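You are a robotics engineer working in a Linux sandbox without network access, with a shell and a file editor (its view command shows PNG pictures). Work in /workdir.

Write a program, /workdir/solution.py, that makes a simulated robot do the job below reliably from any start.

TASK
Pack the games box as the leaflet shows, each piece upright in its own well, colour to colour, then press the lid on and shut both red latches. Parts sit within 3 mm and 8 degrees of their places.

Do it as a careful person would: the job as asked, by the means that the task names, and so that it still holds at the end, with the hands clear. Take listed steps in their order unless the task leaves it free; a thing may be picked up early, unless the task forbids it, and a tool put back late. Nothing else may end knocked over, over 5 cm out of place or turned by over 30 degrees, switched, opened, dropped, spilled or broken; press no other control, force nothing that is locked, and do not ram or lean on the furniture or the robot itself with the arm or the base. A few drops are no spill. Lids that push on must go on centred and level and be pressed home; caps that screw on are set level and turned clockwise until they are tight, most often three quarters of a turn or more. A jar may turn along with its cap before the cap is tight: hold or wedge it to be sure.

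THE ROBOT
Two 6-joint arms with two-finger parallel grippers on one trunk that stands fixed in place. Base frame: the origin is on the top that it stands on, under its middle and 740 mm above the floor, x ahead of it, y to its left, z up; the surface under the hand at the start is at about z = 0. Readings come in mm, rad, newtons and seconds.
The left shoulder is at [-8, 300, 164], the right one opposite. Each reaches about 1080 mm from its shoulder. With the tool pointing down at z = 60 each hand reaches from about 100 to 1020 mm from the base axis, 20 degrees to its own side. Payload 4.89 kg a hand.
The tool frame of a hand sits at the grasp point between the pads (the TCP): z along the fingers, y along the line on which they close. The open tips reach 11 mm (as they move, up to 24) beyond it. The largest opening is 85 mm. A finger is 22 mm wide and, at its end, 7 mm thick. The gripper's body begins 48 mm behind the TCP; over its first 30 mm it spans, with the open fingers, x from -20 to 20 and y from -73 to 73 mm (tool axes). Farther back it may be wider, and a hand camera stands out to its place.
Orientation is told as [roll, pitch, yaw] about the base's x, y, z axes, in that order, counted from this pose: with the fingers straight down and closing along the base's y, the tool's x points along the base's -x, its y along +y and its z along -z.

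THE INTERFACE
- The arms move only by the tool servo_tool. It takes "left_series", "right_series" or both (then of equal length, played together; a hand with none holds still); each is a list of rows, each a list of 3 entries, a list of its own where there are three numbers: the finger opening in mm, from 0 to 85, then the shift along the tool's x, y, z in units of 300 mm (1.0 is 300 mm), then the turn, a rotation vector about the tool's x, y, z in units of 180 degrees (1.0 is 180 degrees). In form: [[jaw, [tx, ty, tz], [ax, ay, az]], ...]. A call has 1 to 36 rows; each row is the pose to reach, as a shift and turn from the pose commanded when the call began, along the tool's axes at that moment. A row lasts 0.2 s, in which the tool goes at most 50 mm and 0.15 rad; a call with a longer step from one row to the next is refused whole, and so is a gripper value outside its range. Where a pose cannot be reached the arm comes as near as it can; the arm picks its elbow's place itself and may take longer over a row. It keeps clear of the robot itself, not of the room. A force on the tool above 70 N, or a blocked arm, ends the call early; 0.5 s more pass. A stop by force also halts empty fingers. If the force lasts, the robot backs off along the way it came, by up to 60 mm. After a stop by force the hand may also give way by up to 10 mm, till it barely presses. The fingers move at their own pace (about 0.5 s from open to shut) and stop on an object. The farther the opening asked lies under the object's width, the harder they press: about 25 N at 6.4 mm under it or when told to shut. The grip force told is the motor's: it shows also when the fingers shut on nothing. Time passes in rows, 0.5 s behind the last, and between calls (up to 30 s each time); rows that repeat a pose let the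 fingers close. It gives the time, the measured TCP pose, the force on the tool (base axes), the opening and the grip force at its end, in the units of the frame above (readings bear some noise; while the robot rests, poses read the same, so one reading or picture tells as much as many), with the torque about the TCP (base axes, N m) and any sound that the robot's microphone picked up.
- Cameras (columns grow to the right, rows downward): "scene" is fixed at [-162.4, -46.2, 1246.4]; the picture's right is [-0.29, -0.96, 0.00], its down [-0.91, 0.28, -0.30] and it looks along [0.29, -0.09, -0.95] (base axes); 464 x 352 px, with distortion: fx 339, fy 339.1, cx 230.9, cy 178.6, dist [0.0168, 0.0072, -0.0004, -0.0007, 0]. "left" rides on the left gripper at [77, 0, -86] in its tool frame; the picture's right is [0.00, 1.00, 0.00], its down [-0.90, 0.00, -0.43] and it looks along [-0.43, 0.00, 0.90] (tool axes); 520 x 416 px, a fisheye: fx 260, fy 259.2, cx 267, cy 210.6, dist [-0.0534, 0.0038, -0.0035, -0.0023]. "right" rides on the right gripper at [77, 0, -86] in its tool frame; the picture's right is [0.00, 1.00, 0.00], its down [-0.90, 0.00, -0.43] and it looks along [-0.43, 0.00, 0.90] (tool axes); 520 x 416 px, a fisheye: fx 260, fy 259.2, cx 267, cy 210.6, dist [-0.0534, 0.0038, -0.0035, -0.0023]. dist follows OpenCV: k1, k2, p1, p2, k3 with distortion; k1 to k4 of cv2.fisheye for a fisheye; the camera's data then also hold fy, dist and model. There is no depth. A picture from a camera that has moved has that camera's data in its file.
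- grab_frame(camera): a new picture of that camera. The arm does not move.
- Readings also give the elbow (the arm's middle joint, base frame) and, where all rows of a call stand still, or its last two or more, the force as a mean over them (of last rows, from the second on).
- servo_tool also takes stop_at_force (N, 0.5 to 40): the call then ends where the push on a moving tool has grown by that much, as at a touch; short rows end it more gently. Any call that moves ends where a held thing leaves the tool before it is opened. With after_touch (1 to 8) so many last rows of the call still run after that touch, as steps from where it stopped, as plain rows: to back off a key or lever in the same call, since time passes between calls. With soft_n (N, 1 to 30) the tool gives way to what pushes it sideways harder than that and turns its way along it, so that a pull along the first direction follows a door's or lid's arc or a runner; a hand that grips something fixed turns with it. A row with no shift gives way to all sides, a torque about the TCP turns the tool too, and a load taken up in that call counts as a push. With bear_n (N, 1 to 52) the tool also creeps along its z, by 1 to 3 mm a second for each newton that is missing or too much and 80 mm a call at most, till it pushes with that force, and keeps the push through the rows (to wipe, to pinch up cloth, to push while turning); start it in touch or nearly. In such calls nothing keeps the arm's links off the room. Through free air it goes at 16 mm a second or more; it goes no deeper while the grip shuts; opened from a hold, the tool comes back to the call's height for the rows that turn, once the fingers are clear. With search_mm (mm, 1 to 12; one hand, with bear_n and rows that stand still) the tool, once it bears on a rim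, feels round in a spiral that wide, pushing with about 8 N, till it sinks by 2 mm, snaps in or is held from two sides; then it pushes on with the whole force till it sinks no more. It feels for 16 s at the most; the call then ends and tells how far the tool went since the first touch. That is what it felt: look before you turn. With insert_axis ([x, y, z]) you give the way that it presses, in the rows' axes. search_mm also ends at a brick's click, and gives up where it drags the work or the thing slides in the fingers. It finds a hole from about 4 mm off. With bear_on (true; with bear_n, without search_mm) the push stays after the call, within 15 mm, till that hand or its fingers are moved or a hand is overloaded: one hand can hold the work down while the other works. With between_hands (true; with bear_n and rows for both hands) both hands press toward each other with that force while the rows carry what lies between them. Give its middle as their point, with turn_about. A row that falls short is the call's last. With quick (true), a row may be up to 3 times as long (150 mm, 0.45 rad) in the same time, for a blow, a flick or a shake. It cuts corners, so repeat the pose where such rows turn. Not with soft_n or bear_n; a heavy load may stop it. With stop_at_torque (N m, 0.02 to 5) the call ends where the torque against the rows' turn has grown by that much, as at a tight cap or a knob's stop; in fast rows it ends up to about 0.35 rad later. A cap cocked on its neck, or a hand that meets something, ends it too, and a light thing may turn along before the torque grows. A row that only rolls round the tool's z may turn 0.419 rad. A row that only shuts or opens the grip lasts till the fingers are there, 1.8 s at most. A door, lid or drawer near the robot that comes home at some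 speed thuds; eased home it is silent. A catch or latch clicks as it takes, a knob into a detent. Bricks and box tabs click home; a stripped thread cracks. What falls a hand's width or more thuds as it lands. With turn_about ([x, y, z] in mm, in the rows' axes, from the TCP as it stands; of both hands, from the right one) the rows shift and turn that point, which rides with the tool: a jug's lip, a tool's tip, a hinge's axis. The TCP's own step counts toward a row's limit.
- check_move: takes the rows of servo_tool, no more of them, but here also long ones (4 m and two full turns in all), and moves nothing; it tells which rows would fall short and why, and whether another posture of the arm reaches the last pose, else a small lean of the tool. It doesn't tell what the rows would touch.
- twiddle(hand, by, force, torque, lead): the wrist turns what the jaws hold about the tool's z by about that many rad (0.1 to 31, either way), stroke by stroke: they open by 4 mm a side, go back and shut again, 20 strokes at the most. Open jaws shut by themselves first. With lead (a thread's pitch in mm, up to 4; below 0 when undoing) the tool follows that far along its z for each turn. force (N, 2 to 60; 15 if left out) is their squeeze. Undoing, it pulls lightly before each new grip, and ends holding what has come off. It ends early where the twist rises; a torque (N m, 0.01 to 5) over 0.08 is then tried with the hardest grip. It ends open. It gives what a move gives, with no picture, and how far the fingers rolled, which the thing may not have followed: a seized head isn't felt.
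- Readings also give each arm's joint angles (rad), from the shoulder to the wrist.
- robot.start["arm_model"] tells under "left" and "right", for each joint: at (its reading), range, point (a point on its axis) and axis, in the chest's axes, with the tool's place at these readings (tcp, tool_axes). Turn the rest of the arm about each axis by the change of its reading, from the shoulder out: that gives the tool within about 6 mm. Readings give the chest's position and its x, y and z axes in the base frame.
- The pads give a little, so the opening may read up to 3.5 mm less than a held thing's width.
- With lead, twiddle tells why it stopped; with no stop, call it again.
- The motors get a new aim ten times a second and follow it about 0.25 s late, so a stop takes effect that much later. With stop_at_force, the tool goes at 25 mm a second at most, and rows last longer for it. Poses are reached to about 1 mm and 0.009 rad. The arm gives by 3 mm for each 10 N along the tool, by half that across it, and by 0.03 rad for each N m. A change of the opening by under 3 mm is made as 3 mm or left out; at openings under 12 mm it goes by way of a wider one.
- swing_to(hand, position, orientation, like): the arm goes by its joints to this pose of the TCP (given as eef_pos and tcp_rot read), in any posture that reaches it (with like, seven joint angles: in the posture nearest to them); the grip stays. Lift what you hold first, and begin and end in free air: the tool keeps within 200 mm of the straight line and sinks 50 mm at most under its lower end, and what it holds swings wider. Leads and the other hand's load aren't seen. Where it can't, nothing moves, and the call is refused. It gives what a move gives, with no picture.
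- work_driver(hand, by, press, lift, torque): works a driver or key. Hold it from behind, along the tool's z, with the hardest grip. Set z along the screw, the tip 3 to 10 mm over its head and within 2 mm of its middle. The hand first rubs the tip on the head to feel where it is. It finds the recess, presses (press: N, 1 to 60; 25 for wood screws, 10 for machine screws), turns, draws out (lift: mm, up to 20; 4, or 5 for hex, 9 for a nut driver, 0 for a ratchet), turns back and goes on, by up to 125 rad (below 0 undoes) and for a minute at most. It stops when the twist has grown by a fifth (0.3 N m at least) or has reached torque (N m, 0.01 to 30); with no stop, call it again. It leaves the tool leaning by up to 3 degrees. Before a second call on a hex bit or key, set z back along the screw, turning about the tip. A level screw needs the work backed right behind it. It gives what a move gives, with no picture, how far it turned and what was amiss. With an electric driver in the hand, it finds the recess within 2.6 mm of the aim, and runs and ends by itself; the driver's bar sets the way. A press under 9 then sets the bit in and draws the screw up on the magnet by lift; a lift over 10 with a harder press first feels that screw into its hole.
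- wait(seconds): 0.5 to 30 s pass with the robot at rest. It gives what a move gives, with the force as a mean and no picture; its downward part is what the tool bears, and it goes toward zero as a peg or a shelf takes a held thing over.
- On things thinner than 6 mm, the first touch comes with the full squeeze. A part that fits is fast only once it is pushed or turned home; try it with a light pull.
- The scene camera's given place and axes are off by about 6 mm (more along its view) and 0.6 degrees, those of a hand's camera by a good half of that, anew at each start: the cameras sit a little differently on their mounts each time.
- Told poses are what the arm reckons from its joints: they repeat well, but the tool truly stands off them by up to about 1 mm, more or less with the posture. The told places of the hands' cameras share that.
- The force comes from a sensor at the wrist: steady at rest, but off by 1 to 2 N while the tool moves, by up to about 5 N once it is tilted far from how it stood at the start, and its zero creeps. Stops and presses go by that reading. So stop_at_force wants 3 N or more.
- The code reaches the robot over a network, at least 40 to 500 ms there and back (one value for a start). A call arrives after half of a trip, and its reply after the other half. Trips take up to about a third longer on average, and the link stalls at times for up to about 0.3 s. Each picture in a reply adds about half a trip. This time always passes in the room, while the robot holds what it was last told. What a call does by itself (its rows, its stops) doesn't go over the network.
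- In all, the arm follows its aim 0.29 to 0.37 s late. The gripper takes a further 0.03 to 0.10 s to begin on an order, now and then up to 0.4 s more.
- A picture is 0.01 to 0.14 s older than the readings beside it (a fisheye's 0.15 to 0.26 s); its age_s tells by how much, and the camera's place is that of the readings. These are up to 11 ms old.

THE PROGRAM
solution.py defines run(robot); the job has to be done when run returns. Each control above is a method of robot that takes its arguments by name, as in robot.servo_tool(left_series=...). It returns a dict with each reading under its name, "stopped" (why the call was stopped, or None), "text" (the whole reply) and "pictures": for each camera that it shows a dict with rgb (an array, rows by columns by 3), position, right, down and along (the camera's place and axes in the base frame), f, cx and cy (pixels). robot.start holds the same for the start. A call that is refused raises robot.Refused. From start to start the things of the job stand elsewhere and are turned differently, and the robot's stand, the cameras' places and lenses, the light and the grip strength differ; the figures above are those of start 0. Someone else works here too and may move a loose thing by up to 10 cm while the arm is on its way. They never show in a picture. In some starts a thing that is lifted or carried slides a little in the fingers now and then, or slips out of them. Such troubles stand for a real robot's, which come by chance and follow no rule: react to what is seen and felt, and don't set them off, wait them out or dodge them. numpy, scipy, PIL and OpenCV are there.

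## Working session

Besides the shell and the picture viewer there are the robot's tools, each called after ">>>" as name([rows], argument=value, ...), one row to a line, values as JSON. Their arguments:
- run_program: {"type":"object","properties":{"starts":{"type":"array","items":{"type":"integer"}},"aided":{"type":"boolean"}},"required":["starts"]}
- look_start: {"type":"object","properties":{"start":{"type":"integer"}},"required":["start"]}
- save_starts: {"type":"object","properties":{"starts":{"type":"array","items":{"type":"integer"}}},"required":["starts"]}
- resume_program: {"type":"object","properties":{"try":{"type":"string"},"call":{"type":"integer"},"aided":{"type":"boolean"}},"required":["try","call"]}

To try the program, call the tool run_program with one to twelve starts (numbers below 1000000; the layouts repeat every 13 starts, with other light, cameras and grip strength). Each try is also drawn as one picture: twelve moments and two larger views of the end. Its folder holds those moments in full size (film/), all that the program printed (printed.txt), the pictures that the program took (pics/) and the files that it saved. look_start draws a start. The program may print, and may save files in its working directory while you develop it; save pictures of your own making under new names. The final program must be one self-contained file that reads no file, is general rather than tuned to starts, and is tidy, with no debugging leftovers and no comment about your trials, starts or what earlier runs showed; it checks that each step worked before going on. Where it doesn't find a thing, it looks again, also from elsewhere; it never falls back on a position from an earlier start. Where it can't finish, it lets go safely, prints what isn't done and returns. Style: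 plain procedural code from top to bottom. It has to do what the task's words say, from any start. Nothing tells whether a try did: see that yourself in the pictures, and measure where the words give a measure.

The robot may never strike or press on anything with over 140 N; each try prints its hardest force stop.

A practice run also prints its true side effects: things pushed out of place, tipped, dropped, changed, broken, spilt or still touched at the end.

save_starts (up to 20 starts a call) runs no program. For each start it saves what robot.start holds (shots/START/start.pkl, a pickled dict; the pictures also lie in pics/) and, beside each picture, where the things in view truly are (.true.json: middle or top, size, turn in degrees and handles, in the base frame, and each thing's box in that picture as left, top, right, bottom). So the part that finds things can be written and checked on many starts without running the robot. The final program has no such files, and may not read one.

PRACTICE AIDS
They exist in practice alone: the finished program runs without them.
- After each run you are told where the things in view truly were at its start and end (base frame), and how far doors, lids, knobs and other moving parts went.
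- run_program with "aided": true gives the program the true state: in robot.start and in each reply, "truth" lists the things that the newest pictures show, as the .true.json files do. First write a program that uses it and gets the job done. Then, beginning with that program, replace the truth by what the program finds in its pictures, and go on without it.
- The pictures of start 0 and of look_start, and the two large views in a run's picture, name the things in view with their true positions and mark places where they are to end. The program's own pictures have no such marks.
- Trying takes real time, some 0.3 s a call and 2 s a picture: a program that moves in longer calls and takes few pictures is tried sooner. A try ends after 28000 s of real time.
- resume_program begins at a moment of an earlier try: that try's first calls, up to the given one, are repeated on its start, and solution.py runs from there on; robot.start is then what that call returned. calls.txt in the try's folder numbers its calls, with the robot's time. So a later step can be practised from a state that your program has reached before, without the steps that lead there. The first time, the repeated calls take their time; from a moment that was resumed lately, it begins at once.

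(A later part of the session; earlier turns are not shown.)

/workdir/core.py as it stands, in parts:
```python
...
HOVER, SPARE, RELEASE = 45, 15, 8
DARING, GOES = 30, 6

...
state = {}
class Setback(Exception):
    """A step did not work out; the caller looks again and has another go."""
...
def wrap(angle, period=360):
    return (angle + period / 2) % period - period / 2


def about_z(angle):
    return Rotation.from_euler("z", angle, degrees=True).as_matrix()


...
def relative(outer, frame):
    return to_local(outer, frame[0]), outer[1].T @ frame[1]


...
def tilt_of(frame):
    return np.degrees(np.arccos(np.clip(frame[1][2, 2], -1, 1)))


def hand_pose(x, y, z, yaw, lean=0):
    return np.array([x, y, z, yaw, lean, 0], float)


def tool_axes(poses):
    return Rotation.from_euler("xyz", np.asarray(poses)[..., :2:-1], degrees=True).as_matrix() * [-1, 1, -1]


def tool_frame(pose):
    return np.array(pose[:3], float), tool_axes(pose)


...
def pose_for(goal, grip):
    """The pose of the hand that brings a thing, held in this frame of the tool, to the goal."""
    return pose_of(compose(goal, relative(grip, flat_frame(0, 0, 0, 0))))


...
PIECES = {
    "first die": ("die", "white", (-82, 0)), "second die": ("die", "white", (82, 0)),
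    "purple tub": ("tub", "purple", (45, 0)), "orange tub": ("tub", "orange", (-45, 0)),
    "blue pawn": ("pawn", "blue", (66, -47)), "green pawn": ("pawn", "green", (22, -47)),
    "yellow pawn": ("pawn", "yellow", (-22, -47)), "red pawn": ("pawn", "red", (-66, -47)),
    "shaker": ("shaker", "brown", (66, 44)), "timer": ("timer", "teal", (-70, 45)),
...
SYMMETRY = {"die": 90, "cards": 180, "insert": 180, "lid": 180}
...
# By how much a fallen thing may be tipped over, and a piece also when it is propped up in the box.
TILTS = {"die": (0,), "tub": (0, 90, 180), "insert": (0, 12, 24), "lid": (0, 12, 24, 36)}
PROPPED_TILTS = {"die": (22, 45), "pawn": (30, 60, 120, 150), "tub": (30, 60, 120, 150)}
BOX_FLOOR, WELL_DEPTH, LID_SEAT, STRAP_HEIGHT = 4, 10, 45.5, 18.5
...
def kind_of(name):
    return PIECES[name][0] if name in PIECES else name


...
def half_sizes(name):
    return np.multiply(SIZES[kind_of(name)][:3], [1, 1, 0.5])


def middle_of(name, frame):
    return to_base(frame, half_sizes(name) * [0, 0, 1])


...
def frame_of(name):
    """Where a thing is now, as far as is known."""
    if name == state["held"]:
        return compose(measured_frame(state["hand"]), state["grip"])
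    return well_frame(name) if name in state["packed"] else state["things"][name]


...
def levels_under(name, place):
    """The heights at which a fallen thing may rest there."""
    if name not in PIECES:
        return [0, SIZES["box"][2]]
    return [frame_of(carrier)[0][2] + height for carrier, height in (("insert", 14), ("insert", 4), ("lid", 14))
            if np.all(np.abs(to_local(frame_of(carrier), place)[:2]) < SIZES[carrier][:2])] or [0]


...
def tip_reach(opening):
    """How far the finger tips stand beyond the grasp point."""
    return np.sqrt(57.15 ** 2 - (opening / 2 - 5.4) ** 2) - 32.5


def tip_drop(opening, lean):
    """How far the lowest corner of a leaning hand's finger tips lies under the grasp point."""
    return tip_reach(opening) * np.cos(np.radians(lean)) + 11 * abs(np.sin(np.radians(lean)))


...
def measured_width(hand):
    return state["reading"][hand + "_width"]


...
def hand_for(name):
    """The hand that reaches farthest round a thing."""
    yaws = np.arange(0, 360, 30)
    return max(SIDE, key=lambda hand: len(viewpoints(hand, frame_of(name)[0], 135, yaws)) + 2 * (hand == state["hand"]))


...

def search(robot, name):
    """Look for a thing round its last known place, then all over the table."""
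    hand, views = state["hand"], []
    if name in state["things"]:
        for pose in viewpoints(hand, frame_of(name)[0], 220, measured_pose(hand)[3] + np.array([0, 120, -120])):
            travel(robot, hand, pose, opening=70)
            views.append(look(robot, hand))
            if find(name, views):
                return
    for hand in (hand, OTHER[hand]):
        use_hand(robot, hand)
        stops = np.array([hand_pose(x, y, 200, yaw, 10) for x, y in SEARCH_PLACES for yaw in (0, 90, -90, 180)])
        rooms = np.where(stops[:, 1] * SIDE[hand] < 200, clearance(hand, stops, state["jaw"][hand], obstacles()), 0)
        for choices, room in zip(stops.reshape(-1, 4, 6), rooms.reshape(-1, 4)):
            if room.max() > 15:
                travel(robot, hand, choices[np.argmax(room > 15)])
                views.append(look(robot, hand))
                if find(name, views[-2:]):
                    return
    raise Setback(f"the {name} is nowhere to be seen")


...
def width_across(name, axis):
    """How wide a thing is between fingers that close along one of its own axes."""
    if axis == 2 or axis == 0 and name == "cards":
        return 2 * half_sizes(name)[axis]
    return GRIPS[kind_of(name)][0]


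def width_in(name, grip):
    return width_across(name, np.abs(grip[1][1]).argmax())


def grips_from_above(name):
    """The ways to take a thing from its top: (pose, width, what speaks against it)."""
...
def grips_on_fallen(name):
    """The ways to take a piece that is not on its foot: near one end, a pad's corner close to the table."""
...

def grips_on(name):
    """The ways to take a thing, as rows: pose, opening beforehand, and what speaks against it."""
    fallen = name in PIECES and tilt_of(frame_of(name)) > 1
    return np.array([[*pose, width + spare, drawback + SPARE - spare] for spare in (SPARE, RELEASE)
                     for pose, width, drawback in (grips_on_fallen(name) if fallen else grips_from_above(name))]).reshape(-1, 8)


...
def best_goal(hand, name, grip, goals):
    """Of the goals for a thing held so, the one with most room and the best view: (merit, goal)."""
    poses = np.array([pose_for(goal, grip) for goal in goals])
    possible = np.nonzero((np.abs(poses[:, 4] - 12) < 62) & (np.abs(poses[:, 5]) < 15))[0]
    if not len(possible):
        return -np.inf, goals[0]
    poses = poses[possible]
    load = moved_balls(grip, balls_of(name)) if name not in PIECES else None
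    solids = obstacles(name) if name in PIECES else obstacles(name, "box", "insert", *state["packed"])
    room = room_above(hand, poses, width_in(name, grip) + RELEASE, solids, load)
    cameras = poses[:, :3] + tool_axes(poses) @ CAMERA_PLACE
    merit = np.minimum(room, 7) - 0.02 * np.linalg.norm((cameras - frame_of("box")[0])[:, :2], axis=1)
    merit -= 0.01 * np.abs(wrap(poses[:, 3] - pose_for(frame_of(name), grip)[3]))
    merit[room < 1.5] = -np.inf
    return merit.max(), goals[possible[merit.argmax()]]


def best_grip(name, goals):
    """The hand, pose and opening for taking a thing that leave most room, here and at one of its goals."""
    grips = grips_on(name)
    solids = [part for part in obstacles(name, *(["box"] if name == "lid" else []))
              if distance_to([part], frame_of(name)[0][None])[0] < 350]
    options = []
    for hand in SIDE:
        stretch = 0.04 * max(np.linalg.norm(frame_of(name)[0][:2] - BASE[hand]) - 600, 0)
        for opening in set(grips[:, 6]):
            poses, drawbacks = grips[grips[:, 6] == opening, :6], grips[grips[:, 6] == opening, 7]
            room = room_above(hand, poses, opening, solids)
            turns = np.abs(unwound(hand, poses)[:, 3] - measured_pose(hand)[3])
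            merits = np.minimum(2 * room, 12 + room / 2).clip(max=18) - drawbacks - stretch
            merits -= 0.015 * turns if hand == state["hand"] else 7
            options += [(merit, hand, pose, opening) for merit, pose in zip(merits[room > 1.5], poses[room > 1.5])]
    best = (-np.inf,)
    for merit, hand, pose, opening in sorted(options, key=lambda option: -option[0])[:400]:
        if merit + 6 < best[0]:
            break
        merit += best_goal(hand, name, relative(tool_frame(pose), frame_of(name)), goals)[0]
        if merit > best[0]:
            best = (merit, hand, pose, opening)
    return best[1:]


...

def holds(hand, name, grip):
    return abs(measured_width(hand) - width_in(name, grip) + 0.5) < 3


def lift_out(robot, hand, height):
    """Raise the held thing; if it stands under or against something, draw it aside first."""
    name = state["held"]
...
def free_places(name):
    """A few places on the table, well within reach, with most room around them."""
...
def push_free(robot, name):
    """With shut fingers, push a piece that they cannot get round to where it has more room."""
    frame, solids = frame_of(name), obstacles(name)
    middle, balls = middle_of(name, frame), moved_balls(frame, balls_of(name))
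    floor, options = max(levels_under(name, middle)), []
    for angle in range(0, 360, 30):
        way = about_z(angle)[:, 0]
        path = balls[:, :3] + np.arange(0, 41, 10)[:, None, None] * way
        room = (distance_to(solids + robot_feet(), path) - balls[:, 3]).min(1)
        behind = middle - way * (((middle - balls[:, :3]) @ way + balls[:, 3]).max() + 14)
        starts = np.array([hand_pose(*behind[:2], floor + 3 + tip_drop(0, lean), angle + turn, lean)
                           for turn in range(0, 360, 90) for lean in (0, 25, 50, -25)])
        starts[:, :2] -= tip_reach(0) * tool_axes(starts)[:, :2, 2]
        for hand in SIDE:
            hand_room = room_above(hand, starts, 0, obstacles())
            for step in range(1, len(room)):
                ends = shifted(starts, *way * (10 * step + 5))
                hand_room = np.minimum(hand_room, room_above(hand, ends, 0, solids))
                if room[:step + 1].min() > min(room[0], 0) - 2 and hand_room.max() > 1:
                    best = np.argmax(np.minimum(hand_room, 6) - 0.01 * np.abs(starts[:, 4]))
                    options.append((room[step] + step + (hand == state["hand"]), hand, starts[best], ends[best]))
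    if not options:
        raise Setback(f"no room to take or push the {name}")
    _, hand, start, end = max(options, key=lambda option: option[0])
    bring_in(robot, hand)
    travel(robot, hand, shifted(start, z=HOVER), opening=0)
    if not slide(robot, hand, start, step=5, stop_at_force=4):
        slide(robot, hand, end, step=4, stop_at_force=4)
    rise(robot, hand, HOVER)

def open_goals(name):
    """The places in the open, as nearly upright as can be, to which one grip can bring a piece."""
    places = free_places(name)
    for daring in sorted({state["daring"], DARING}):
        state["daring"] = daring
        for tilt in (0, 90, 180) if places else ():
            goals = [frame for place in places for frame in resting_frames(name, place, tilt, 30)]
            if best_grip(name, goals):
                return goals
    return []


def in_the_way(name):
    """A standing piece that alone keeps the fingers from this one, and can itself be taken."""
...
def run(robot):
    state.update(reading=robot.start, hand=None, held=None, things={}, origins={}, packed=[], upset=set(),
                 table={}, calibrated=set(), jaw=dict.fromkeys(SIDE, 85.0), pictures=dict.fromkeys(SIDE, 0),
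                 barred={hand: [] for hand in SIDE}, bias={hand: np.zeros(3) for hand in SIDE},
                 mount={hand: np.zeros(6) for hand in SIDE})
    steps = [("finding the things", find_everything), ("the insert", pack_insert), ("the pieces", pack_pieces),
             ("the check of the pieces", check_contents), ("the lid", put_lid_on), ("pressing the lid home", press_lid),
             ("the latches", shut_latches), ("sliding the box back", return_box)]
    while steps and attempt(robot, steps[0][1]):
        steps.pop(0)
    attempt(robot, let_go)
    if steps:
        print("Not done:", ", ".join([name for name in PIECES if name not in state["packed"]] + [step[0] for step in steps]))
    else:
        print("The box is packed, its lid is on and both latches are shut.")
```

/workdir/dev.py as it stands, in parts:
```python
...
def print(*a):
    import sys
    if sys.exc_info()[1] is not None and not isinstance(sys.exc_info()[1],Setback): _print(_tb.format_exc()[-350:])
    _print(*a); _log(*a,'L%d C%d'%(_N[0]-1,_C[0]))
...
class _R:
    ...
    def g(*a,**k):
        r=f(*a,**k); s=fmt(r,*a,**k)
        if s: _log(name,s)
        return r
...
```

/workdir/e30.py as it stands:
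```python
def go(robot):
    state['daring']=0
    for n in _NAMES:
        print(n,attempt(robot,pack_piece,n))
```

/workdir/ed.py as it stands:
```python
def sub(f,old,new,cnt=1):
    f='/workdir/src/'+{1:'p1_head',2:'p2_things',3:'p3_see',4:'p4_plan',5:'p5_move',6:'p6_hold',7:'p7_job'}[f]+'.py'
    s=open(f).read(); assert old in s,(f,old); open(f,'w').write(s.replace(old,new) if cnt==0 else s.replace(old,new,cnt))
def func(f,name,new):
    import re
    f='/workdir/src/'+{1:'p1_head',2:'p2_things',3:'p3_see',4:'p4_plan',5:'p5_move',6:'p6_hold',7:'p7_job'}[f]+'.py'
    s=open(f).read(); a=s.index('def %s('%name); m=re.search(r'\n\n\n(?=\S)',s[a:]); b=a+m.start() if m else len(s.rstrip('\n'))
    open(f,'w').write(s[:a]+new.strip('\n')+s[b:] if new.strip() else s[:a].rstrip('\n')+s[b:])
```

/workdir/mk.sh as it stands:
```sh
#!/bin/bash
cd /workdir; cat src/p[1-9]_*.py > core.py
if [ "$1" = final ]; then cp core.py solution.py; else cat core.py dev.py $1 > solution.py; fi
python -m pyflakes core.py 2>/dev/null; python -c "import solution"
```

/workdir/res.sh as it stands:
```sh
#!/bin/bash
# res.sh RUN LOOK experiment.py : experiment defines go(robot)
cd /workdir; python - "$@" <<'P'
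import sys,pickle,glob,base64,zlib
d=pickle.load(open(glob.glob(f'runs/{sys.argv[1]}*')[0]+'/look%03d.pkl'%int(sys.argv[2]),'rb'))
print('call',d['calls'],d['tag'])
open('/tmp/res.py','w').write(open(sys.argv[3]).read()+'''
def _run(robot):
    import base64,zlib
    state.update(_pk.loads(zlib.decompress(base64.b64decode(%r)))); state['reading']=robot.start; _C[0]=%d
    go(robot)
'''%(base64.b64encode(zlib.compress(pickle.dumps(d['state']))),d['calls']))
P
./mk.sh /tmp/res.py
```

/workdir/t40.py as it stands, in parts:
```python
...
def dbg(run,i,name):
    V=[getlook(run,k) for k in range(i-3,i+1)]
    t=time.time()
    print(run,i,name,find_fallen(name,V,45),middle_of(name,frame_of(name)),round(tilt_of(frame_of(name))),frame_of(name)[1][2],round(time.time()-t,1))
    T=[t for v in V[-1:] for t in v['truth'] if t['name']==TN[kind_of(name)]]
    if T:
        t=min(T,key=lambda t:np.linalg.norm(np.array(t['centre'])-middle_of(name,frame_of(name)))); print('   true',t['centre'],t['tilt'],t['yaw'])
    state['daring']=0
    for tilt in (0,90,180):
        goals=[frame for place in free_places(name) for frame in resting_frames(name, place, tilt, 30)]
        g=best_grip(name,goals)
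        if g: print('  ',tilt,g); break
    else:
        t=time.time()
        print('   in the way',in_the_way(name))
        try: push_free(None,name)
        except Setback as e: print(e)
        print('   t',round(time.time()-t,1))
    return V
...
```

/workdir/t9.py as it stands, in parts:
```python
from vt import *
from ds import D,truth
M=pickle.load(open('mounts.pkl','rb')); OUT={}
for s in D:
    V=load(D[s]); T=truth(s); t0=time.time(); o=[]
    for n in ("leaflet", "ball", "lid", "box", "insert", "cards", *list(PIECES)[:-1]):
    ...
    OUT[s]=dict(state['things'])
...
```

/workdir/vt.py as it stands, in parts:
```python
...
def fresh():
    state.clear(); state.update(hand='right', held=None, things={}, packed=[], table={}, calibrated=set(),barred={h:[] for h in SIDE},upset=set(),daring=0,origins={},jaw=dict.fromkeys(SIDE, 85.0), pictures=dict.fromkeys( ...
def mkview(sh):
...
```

```bash
cd /workdir && python - <<'E'
from ed import *
func(6,'width_in','''
def bearing_of(name, grip):
    """How nearly the fingers close along each of a held thing's axes."""
    x, y, z = np.abs(grip[1][1])
    return np.array([x, y, z] if kind_of(name) in SYMMETRY else [0, np.hypot(x, y), z])


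def is_askew(name, grip):
    return name in PIECES and bearing_of(name, grip).max() < 0.95


def width_in(name, grip):
    bearing = bearing_of(name, grip)
    return 2 * bearing @ half_sizes(name) if is_askew(name, grip) else width_across(name, bearing.argmax())
''')
sub(6,'''def grips_on(name):''','''def grips_askew(name):
    """Rough ways to take a fallen piece by its middle, good enough to carry it into the open."""
    frame = frame_of(name)
    middle = middle_of(name, frame)
    tips = max(max(levels_under(name, middle)) + 1, middle[2] - 8)
    for yaw, lean in product(range(0, 360, 10), (0, 20, 40, -20)):
        axes = tool_axes(hand_pose(0, 0, 0, yaw, lean))
        grip = relative((middle, axes), frame)
        width = width_in(name, grip)
        if is_askew(name, grip) and bearing_of(name, grip).max() > 0.78 and width < 68:
            place = middle - (tip_reach(width) - 6) * axes[:, 2]
            yield hand_pose(*place[:2], tips + tip_drop(width, lean), yaw, lean), width, 60 - 50 * bearing_of(name, grip).max()


def grips_on(name):''')
sub(6,'''    return np.array([[*pose, width + spare, drawback + SPARE - spare] for spare in (SPARE, RELEASE)
                     for pose, width, drawback in (grips_on_fallen(name) if fallen else grips_from_above(name))]).reshape(-1, 8)
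''','''    grips = [*grips_on_fallen(name), *grips_askew(name)] if fallen else list(grips_from_above(name))
    return np.array([[*pose, round(width) + spare, drawback + SPARE - spare]
                     for spare in (SPARE, RELEASE) for pose, width, drawback in grips]).reshape(-1, 8)
''')
func(6,'holds','''
def holds(hand, name, grip):
    if is_askew(name, grip):
        return measured_width(hand) > 8
    return abs(measured_width(hand) - width_in(name, grip) + 0.5) < 3
''')
func(6,'open_goals','''
def open_goals(name):
    """The stances in the open, as nearly upright as can be, to which one grip can bring a piece."""
    places, half = free_places(name), half_sizes(name)
    choices = [[frame for place in places for frame in resting_frames(name, place, tilt, 30)] for tilt in (0, 90, 180)]
    choices.append([resting_frame(half, place, about_z(turn) @ frame_of(name)[1]) for place in places for turn in range(0, 360, 30)])
    for daring in sorted({state["daring"], DARING}):
        state["daring"] = daring
        for goals in choices:
            if goals and best_grip(name, goals):
                return goals
    return []
''')
func(2,'resting_frames','''
def resting_frame(half, place, axes):
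    return place + [0, 0, np.abs(axes[2]) @ half] - half[2] * axes[:, 2], axes


def resting_frames(name, place, tilt, step, spins=(0, 90, 180, 270)):
    """Frames in which a thing, tipped over by that angle, rests on the place."""
    angles = [[spin, tilt, yaw] for spin in (spins if tilt % 180 else [0]) for yaw in range(0, 360, step)]
    return [resting_frame(half_sizes(name), place, axes) for axes in Rotation.from_euler("zyz", angles, degrees=True).as_matrix()]
''')
sub(6,'''    floor, options = max(levels_under(name, middle)), []
    for angle in range(0, 360, 30):
''','''    options = []
    for angle in range(0, 360, 30) if levels_under(name, middle) == [0] else ():
''')
sub(6,'hand_pose(*behind[:2], floor + 3 + tip_drop(0, lean)','hand_pose(*behind[:2], 2 + tip_drop(0, lean)')
sub(6,'options.append((room[step] + step + (hand == state["hand"]), hand','merit = room[step] + step + (hand == state["hand"]) - 0.1 * abs(starts[best, 4])\n                    options.append((merit, hand')
sub(6,'"""With shut fingers, push a piece that they cannot get round to where it has more room."""','"""With shut fingers, push a piece that they cannot get round over the table to where it has more room."""')
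sub(6,'''    search(robot, name)
    hand = hand_for(name)
''','''    state["examined"].append(name)
    if state["examined"].count(name) > EXAMINATIONS:
        raise Setback(f"the {name} cannot be put right")
    search(robot, name)
    hand = hand_for(name)
''')
sub(1,'DARING, GOES = 30, 6','DARING, GOES, EXAMINATIONS = 30, 6, 14')
sub(7,'packed=[], upset=set(),','packed=[], upset=set(), examined=[],')
s=open('vt.py').read().replace("upset=set(),daring=0,","upset=set(),daring=0,examined=[],"); open('vt.py','w').write(s)
s=open('res.sh').read().replace("state['reading']=robot.start;","state['reading']=robot.start; state.setdefault('examined',[]);"); open('res.sh','w').write(s)
s=open('t40.py').read()
a=s.index("    for tilt in (0,90,180):"); b=s.index("    else:\n        t=time.time()")
s=s[:a]+"    t=time.time(); goals=open_goals(name)\n    if goals:\n        g=best_grip(name,goals); gr=relative(tool_frame(g[1]),frame_of(name)); go=best_goal(g[0],name,gr,goals)[1]; print('   ',g,is_askew(name,gr),round(tilt_of(go)),pose_for(go,gr),round(time.time()-t,1))\n"+s[b:]
open('t40.py','w').write(s)
E
python t40.py 040_start29:56:"green pawn" 040_start29:82:"yellow pawn" 040_start32:59:"yellow pawn" 040_start36:110:"red pawn" 040_start36:19:"first die" 040_start36:46:"first die" 040_start36:170:"first die" 040_start29:41:"blue pawn"
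```

```text
040_start29 56 green pawn True [359.45 -34.12   9.32] 96 [-0.99  0.   -0.11] 3.8
   true [359.0, -34.0, 9.0] 96 24.0
    ('right', array([364.89, -34.12,  25.69, 180.  , -20.  ,   0.  ]), np.float64(61.0)) True 90 [ 437.77 -234.     26.03  -52.98  -22.54   -6.09] 2.3
040_start29 82 yellow pawn True [ 236.42 -226.78    9.2 ] 97 [-0.99  0.   -0.12] 3.8
   true [237.0, -227.0, 9.0] 96 127.0
    ('right', array([ 236.42, -226.78,   24.84,   60.  ,    0.  ,    0.  ]), np.float64(47.0)) True 90 [ 439.1  -238.44   25.53  -40.84   -6.24   -2.16] 2.8
040_start32 59 yellow pawn True [296.66 213.63  27.09] 96 [-0.99  0.   -0.11] 51.8
   true [297.0, 213.0, 26.0] 96 159.0
    ('right', array([295.65, 219.38,  44.55, 100.  ,  20.  ,   0.  ]), np.float64(52.0)) True 90 [ 421.06 -172.5    26.78   90.38   25.56    3.44] 2.6
040_start36 110 red pawn True [ 57.76 -21.77   9.2 ] 96 [-0.99 -0.   -0.1 ] 2.9
   true [57.0, -21.0, 9.0] 96 178.0
    ('right', array([ 66.7 , -26.93,  25.16, 330.  ,  40.  ,   0.  ]), np.float64(60.0)) True 90 [ 428.36 -327.63   25.26  -31.52   43.24    6.5 ] 1.8
040_start36 19 first die True [285.37 -67.13  25.21] 52 [ 0.62 -0.48  0.62] 6.6
   true [285.0, -66.0, 26.0] 51 2.0
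    ('right', array([287.43, -61.45,  45.  ,  70.  ,  20.  ,   0.  ]), np.float64(47.0)) True 0 [ 442.22 -320.84   18.49   95.5    71.41   11.29] 1.1
040_start36 46 first die True [284.95 -67.29  26.07] 48 [-0.58  0.47  0.66] 6.6
   true [285.0, -66.0, 26.0] 51 2.0
    ('left', array([284.95, -67.29,  42.63,  70.  ,   0.  ,   0.  ]), np.float64(47.0)) True 0 [ 421.98 -187.76   21.98   89.68   48.14    6.64] 1.0
040_start36 170 first die True [286.66 -69.59  22.2 ] 43 [-0.69  0.01  0.73] 6.1
   true [286.0, -69.0, 22.0] 45 0.0
   in the way None
no room to take or push the first die
   t 10.6
040_start29 41 blue pawn True [  99.18 -198.65    9.64] 96 [-0.99 -0.   -0.1 ] 3.3
   true [99.0, -198.0, 9.0] 96 -31.0
    ('left', array([ 108.12, -183.78,   29.74, -121.  ,  -22.  ,    0.  ]), np.float64(29.0)) False 0 [ 421.17 -250.87   35.74 -150.     73.79    0.  ] 1.2
```

```bash
cd /workdir && python - <<'E'
from ed import *
sub(6,'''    possible = np.nonzero((np.abs(poses[:, 4] - 12) < 62) & (np.abs(poses[:, 5]) < 15))[0]
''','''    now = pose_for(frame_of(name), grip)
    usual, leeway = (now[4:], 3) if is_askew(name, grip) else ([12, 0], [62, 15])
    possible = np.nonzero((np.abs(poses[:, 4:] - usual) < leeway).all(1))[0]
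''')
sub(6,"wrap(poses[:, 3] - pose_for(frame_of(name), grip)[3])","wrap(poses[:, 3] - now[3])")
E
(cat inj.py | sed 's/_P=0.55/_P=0/'; cat e30.py; echo "_NAMES=['first die']; EXAMINATIONS=5") > /tmp/x.py; ./res.sh 040_start36 19 /tmp/x.py
```

```text
call 113 examine<g
```

>>> resume_program(try="040_start36", call=113, aided=true)

```text
start 36: the program ran to its end; ended at 463 s after 140 calls; force stops 0; side effects: none; picture: runs/045_start36/film.png
truly, at the start (base frame, mm): games box middle [286.0, 16.0, 29.0], turned -88.0 degrees; wooden insert middle [461.0, -321.0, 19.0], turned -81.0 degrees; pawn middle [58.0, -69.0, 20.0], turned -123.0 degrees; pawn middle [100.0, -163.0, 20.0], turned -161.0 degrees; pawn middle [263.0, -244.0, 20.0], turned 28.0 degrees; pawn middle [203.0, -372.0, 20.0], turned -153.0 degrees; die middle [155.0, -16.0, 11.0], turned -73.0 degrees; counter tub middle [283.0, -333.0, 17.0], turned 100.0 degrees; die middle [432.0, -90.0, 11.0], turned -160.0 degrees; counter tub middle [426.0, -22.0, 17.0], turned -64.0 degrees; sand timer middle [14.0, -233.0, 21.0], turned 80.0 degrees; card pack middle [232.0, -175.0, 21.0], turned 84.0 degrees; dice shaker middle [312.0, -207.0, 20.0], turned 79.0 degrees; games box lid middle [311.0, 322.0, 10.0], turned -176.0 degrees; games box leaflet middle [585.0, 89.0, 133.0], turned -90.0 degrees; tennis ball middle [324.0, -511.0, 38.0], turned 85.0 degrees
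truly, at the end (base frame, mm): games box middle [286.0, 16.0, 29.0], turned -88.0 degrees; wooden insert middle [285.0, 16.0, 23.0], turned -89.0 degrees; pawn middle [58.0, -69.0, 20.0], turned -123.0 degrees; pawn middle [100.0, -163.0, 20.0], turned -161.0 degrees; pawn middle [263.0, -244.0, 20.0], turned 28.0 degrees; pawn middle [203.0, -372.0, 20.0], turned -153.0 degrees; die middle [155.0, -16.0, 11.0], turned -73.0 degrees; counter tub middle [283.0, -333.0, 17.0], turned 100.0 degrees; die middle [283.0, 98.0, 19.0], turned 1.0 degrees; counter tub middle [426.0, -22.0, 17.0], turned -64.0 degrees; sand timer middle [14.0, -233.0, 21.0], turned 80.0 degrees; card pack middle [232.0, -175.0, 21.0], turned 84.0 degrees; dice shaker middle [312.0, -207.0, 20.0], turned 79.0 degrees; games box lid middle [311.0, 322.0, 10.0], turned -176.0 degrees; games box left latch middle [281.0, 168.0, 32.0], turned to 118.2 degrees (shut 0.0, open 120.0); games box right latch middle [290.0, -137.0, 32.0], turned to 118.2 degrees (shut 0.0, open 120.0)
truly, parts that move: games box right latch turns from 0 (shut) to 120 (open) degrees: 118.1 at the start, 118.1 to 118.2 on the way, 118.2 at the end; games box left latch turns from 0 (shut) to 120 (open) degrees: 118.1 at the start, 118.1 to 118.2 on the way, 118.2 at the end
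first die True
cpu 40 looks 20 calls 253
```

```bash
cd /workdir && cat $(ls -d runs/* | tail -1)/log.txt | cut -c1-170 | head -40; (cat inj.py | sed 's/_P=0.55/_P=0/'; cat e30.py; echo "_NAMES=['green pawn']; EXAMINATIONS=5") > /tmp/x.py; ./res.sh 040_start29 56 /tmp/x.py
```

```text
  219 search first die (277.0,-66.6,19.0,67.5) L0
  252 examine first die [285.4 -67.1  25.3] tilt 51 L4 C135
  252       TRUE [285.0, -66.0, 26.0] tilt 51 yaw 2.0 err [ 0.4 -1.1 -0.7]
  289 take first die right [285.4 -55.4  45.3  89.8  40.   -0.3] w30.0 dx-14.2 L5 C146
  291    set_down first die tilt 51 [ 420.  -188.3   38.8   90.    40.     0. ]
  300 lower 2.0 at [ 420.  -188.3   38.8   90.    40.     0. ] miss [0.1 0.3] L5
  308 search first die (421.1,-185.7,11.0,4.0) L6
  342 examine first die [ 422.5 -200.4   11.8] tilt 171 L10 C177
  342       TRUE [422.0, -199.0, 15.0] tilt 45 yaw 3.0 err [ 0.5 -1.4 -3.2]
  369 take first die right [ 424.5 -216.8   20.4  -80.4   68.1   -0. ] w22.1 dx8.7 L11 C188
  370    set_down first die tilt 90 [ 417.5 -193.6   28.3  -66.9  -16.1   -0.8]
  385 lower 3.2 at [ 417.5 -193.6   28.3  -66.9  -16.1   -0.8] miss [0.5 0.2] L11
  392 search first die (423.5,-207.9,0.0,22.7) L12
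  419 examine first die [ 423.8 -207.7   11. ] tilt 0 L16 C221
  419       TRUE [423.0, -207.0, 11.0] tilt 0 yaw 23.0 err [ 0.8 -0.7 -0. ]
  438 take first die right [ 424.3 -208.    37.6  112.7   -0.1    0.1] w22.1 dx-0.5 L17 C234
  458 lower 1.4 at [283.6  96.2  45.6  91.1   0.    0. ] miss [-0.5  0.3] L18
  463 first die True L19 C253
  463 cpu 40 looks 20 calls 253 L19 C253
call 407 examine<g
```

>>> resume_program(try="040_start29", call=407, aided=true)

```text
start 29: the program ran to its end; ended at 906 s after 128 calls; force stops 0; side effects: none; picture: runs/046_start29/film.png
truly, at the start (base frame, mm): games box middle [251.0, 45.0, 29.0], turned -92.0 degrees; wooden insert middle [517.0, -343.0, 19.0], turned -164.0 degrees; pawn middle [141.0, -142.0, 20.0], turned 140.0 degrees; pawn middle [202.0, -305.0, 20.0], turned 121.0 degrees; pawn middle [397.0, -71.0, 20.0], turned 19.0 degrees; pawn middle [-11.0, -267.0, 20.0], turned -51.0 degrees; die middle [365.0, -145.0, 11.0], turned -154.0 degrees; counter tub middle [28.0, -109.0, 17.0], turned 3.0 degrees; die middle [264.0, -389.0, 11.0], turned 4.0 degrees; counter tub middle [33.0, -182.0, 17.0], turned -155.0 degrees; sand timer middle [242.0, -195.0, 21.0], turned -179.0 degrees; card pack middle [204.0, -400.0, 21.0], turned -84.0 degrees; dice shaker middle [292.0, -209.0, 20.0], turned 100.0 degrees; games box lid middle [298.0, 349.0, 10.0], turned 180.0 degrees; games box leaflet middle [571.0, 98.0, 133.0], turned -90.0 degrees; cedar block middle [385.0, -820.0, 9.0], turned 98.0 degrees
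truly, at the end (base frame, mm): games box middle [251.0, 45.0, 29.0], turned -92.0 degrees; wooden insert middle [250.0, 45.0, 23.0], turned -92.0 degrees; pawn middle [141.0, -142.0, 20.0], turned 140.0 degrees; pawn middle [202.0, -305.0, 20.0], turned 121.0 degrees; pawn middle [203.0, 25.0, 28.0], turned -132.0 degrees; pawn middle [200.0, -19.0, 28.0], turned -4.0 degrees; die middle [254.0, 127.0, 19.0], turned 177.0 degrees; counter tub middle [252.0, 90.0, 25.0], turned 31.0 degrees; die middle [247.0, -37.0, 19.0], turned -2.0 degrees; counter tub middle [248.0, 0.0, 25.0], turned -158.0 degrees; sand timer middle [242.0, -195.0, 21.0], turned -179.0 degrees; card pack middle [204.0, -400.0, 21.0], turned -84.0 degrees; dice shaker middle [292.0, -209.0, 20.0], turned 100.0 degrees; games box lid middle [298.0, 349.0, 10.0], turned 180.0 degrees; games box right latch middle [245.0, -107.0, 32.0], turned to 118.2 degrees (shut 0.0, open 120.0); games box left latch middle [257.0, 198.0, 32.0], turned to 118.2 degrees (shut 0.0, open 120.0)
truly, parts that move: games box right latch turns from 0 (shut) to 120 (open) degrees: 118.2 at the start, 118.2 to 118.2 on the way, 118.2 at the end; games box left latch turns from 0 (shut) to 120 (open) degrees: 118.2 at the start, 118.2 to 118.2 on the way, 118.2 at the end
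green pawn True
cpu 28 looks 20 calls 535
```

```bash
cd /workdir && cat $(ls -d runs/* | tail -1)/log.txt | cut -c1-170 | head -40
```

```text
  698 search green pawn (368.0,-52.1,10.0,63.4) L0
  727 examine green pawn [359.5 -34.3   9.2] tilt 95 L4 C429
  727       TRUE [359.0, -34.0, 9.0] tilt 96 yaw 24.0 err [ 0.5 -0.3  0.2]
  746 take green pawn right [365.8 -33.9  26.  180.4 -20.   -0.2] w40.5 dx7.2 L5 C438
  747    set_down green pawn tilt 95 [ 436.8 -234.5   28.6  -60.   -20.     0. ]
  766 lower -2.4 at [ 436.8 -234.5   28.6  -60.   -20.     0. ] miss [0.3 0.5] L5
  772 search green pawn (452.4,-225.4,10.0,-45.0) L6
  797 examine green pawn [ 441.8 -242.1    9.2] tilt 96 L10 C469
  797       TRUE [442.0, -243.0, 9.0] tilt 96 yaw 149.0 err [-0.2  0.9  0.2]
  814 take green pawn right [ 431.9 -258.3   29.7   57.5  -30.1    0. ] w14.5 dx-24.7 L11 C478
  816    set_down green pawn tilt 0 [ 440.  -217.7   37.3   90.    65.6    0. ]
  828 lower 0.1 at [ 440.  -217.7   37.3   90.    65.6    0. ] miss [ 0.1 -0.2] L11
  837 search green pawn (439.4,-240.3,0.0,26.8) L12
  866 examine green pawn [ 439.1 -240.3   20.5] tilt 0 L16 C511
  866       TRUE [439.0, -240.0, 20.0] tilt 0 yaw 169.0 err [ 0.1 -0.3  0.5]
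  886 take green pawn right [ 439.1 -240.2   40.   133.5    0.3    0.4] w14.0 dx-0.1 L17 C520
  901 lower -0.8 at [ 203.1   24.5   48.  -167.4    0.     0. ] miss [0.7 0.4] L18
  906 green pawn True L19 C535
  906 cpu 28 looks 20 calls 535 L19 C535
```

```bash
cd /workdir && python - <<'E'
from ed import *
sub(2,'TILTS = {"die": (0,),','TILTS = {"die": (0, 45),')
sub(2,'{"die": (22, 45),','{"die": (22,),')
E
time python t9.py 2>&1 | cut -c1-200; ./mk.sh
```

```text
13 30 ['leaf [-1.  2.] 0.1', 'shaker 11'] True label 1
14 28 ['leaf [7. 2.] -0.2', 'lid 10'] True label 0
15 29 ['leaf [ 1. -2.] -0.1'] True label 0
16 28 ['leaf [-4. -2.] 0.0', 'purple tub 12'] True label 0
17 27 ['leaf [ 4. -2.] 0.4'] True label 0
18 36 ['leaf [-3. -4.] 0.1', 'timer MISSING'] True label 0
19 38 ['leaf [3. 3.] -0.3', 'lid 10', 'first die 10', 'second die 10', 'purple tub 10', 'orange tub 11', 'timer 11'] True label 0
20 43 ['leaf [ 2. -1.] 0.1'] True label 0
21 43 ['leaf [ 2. -3.] 0.3'] True label 0
22 48 ['leaf [-4. -4.] 0.3'] True label 0
24 45 ['leaf [ 8. -1.] -0.5', 'second die 13'] True label 0
25 49 ['leaf [-3. -1.] -0.1'] True label 0
real	7m24.711s
user	7m17.244s
sys	0m14.648s
```

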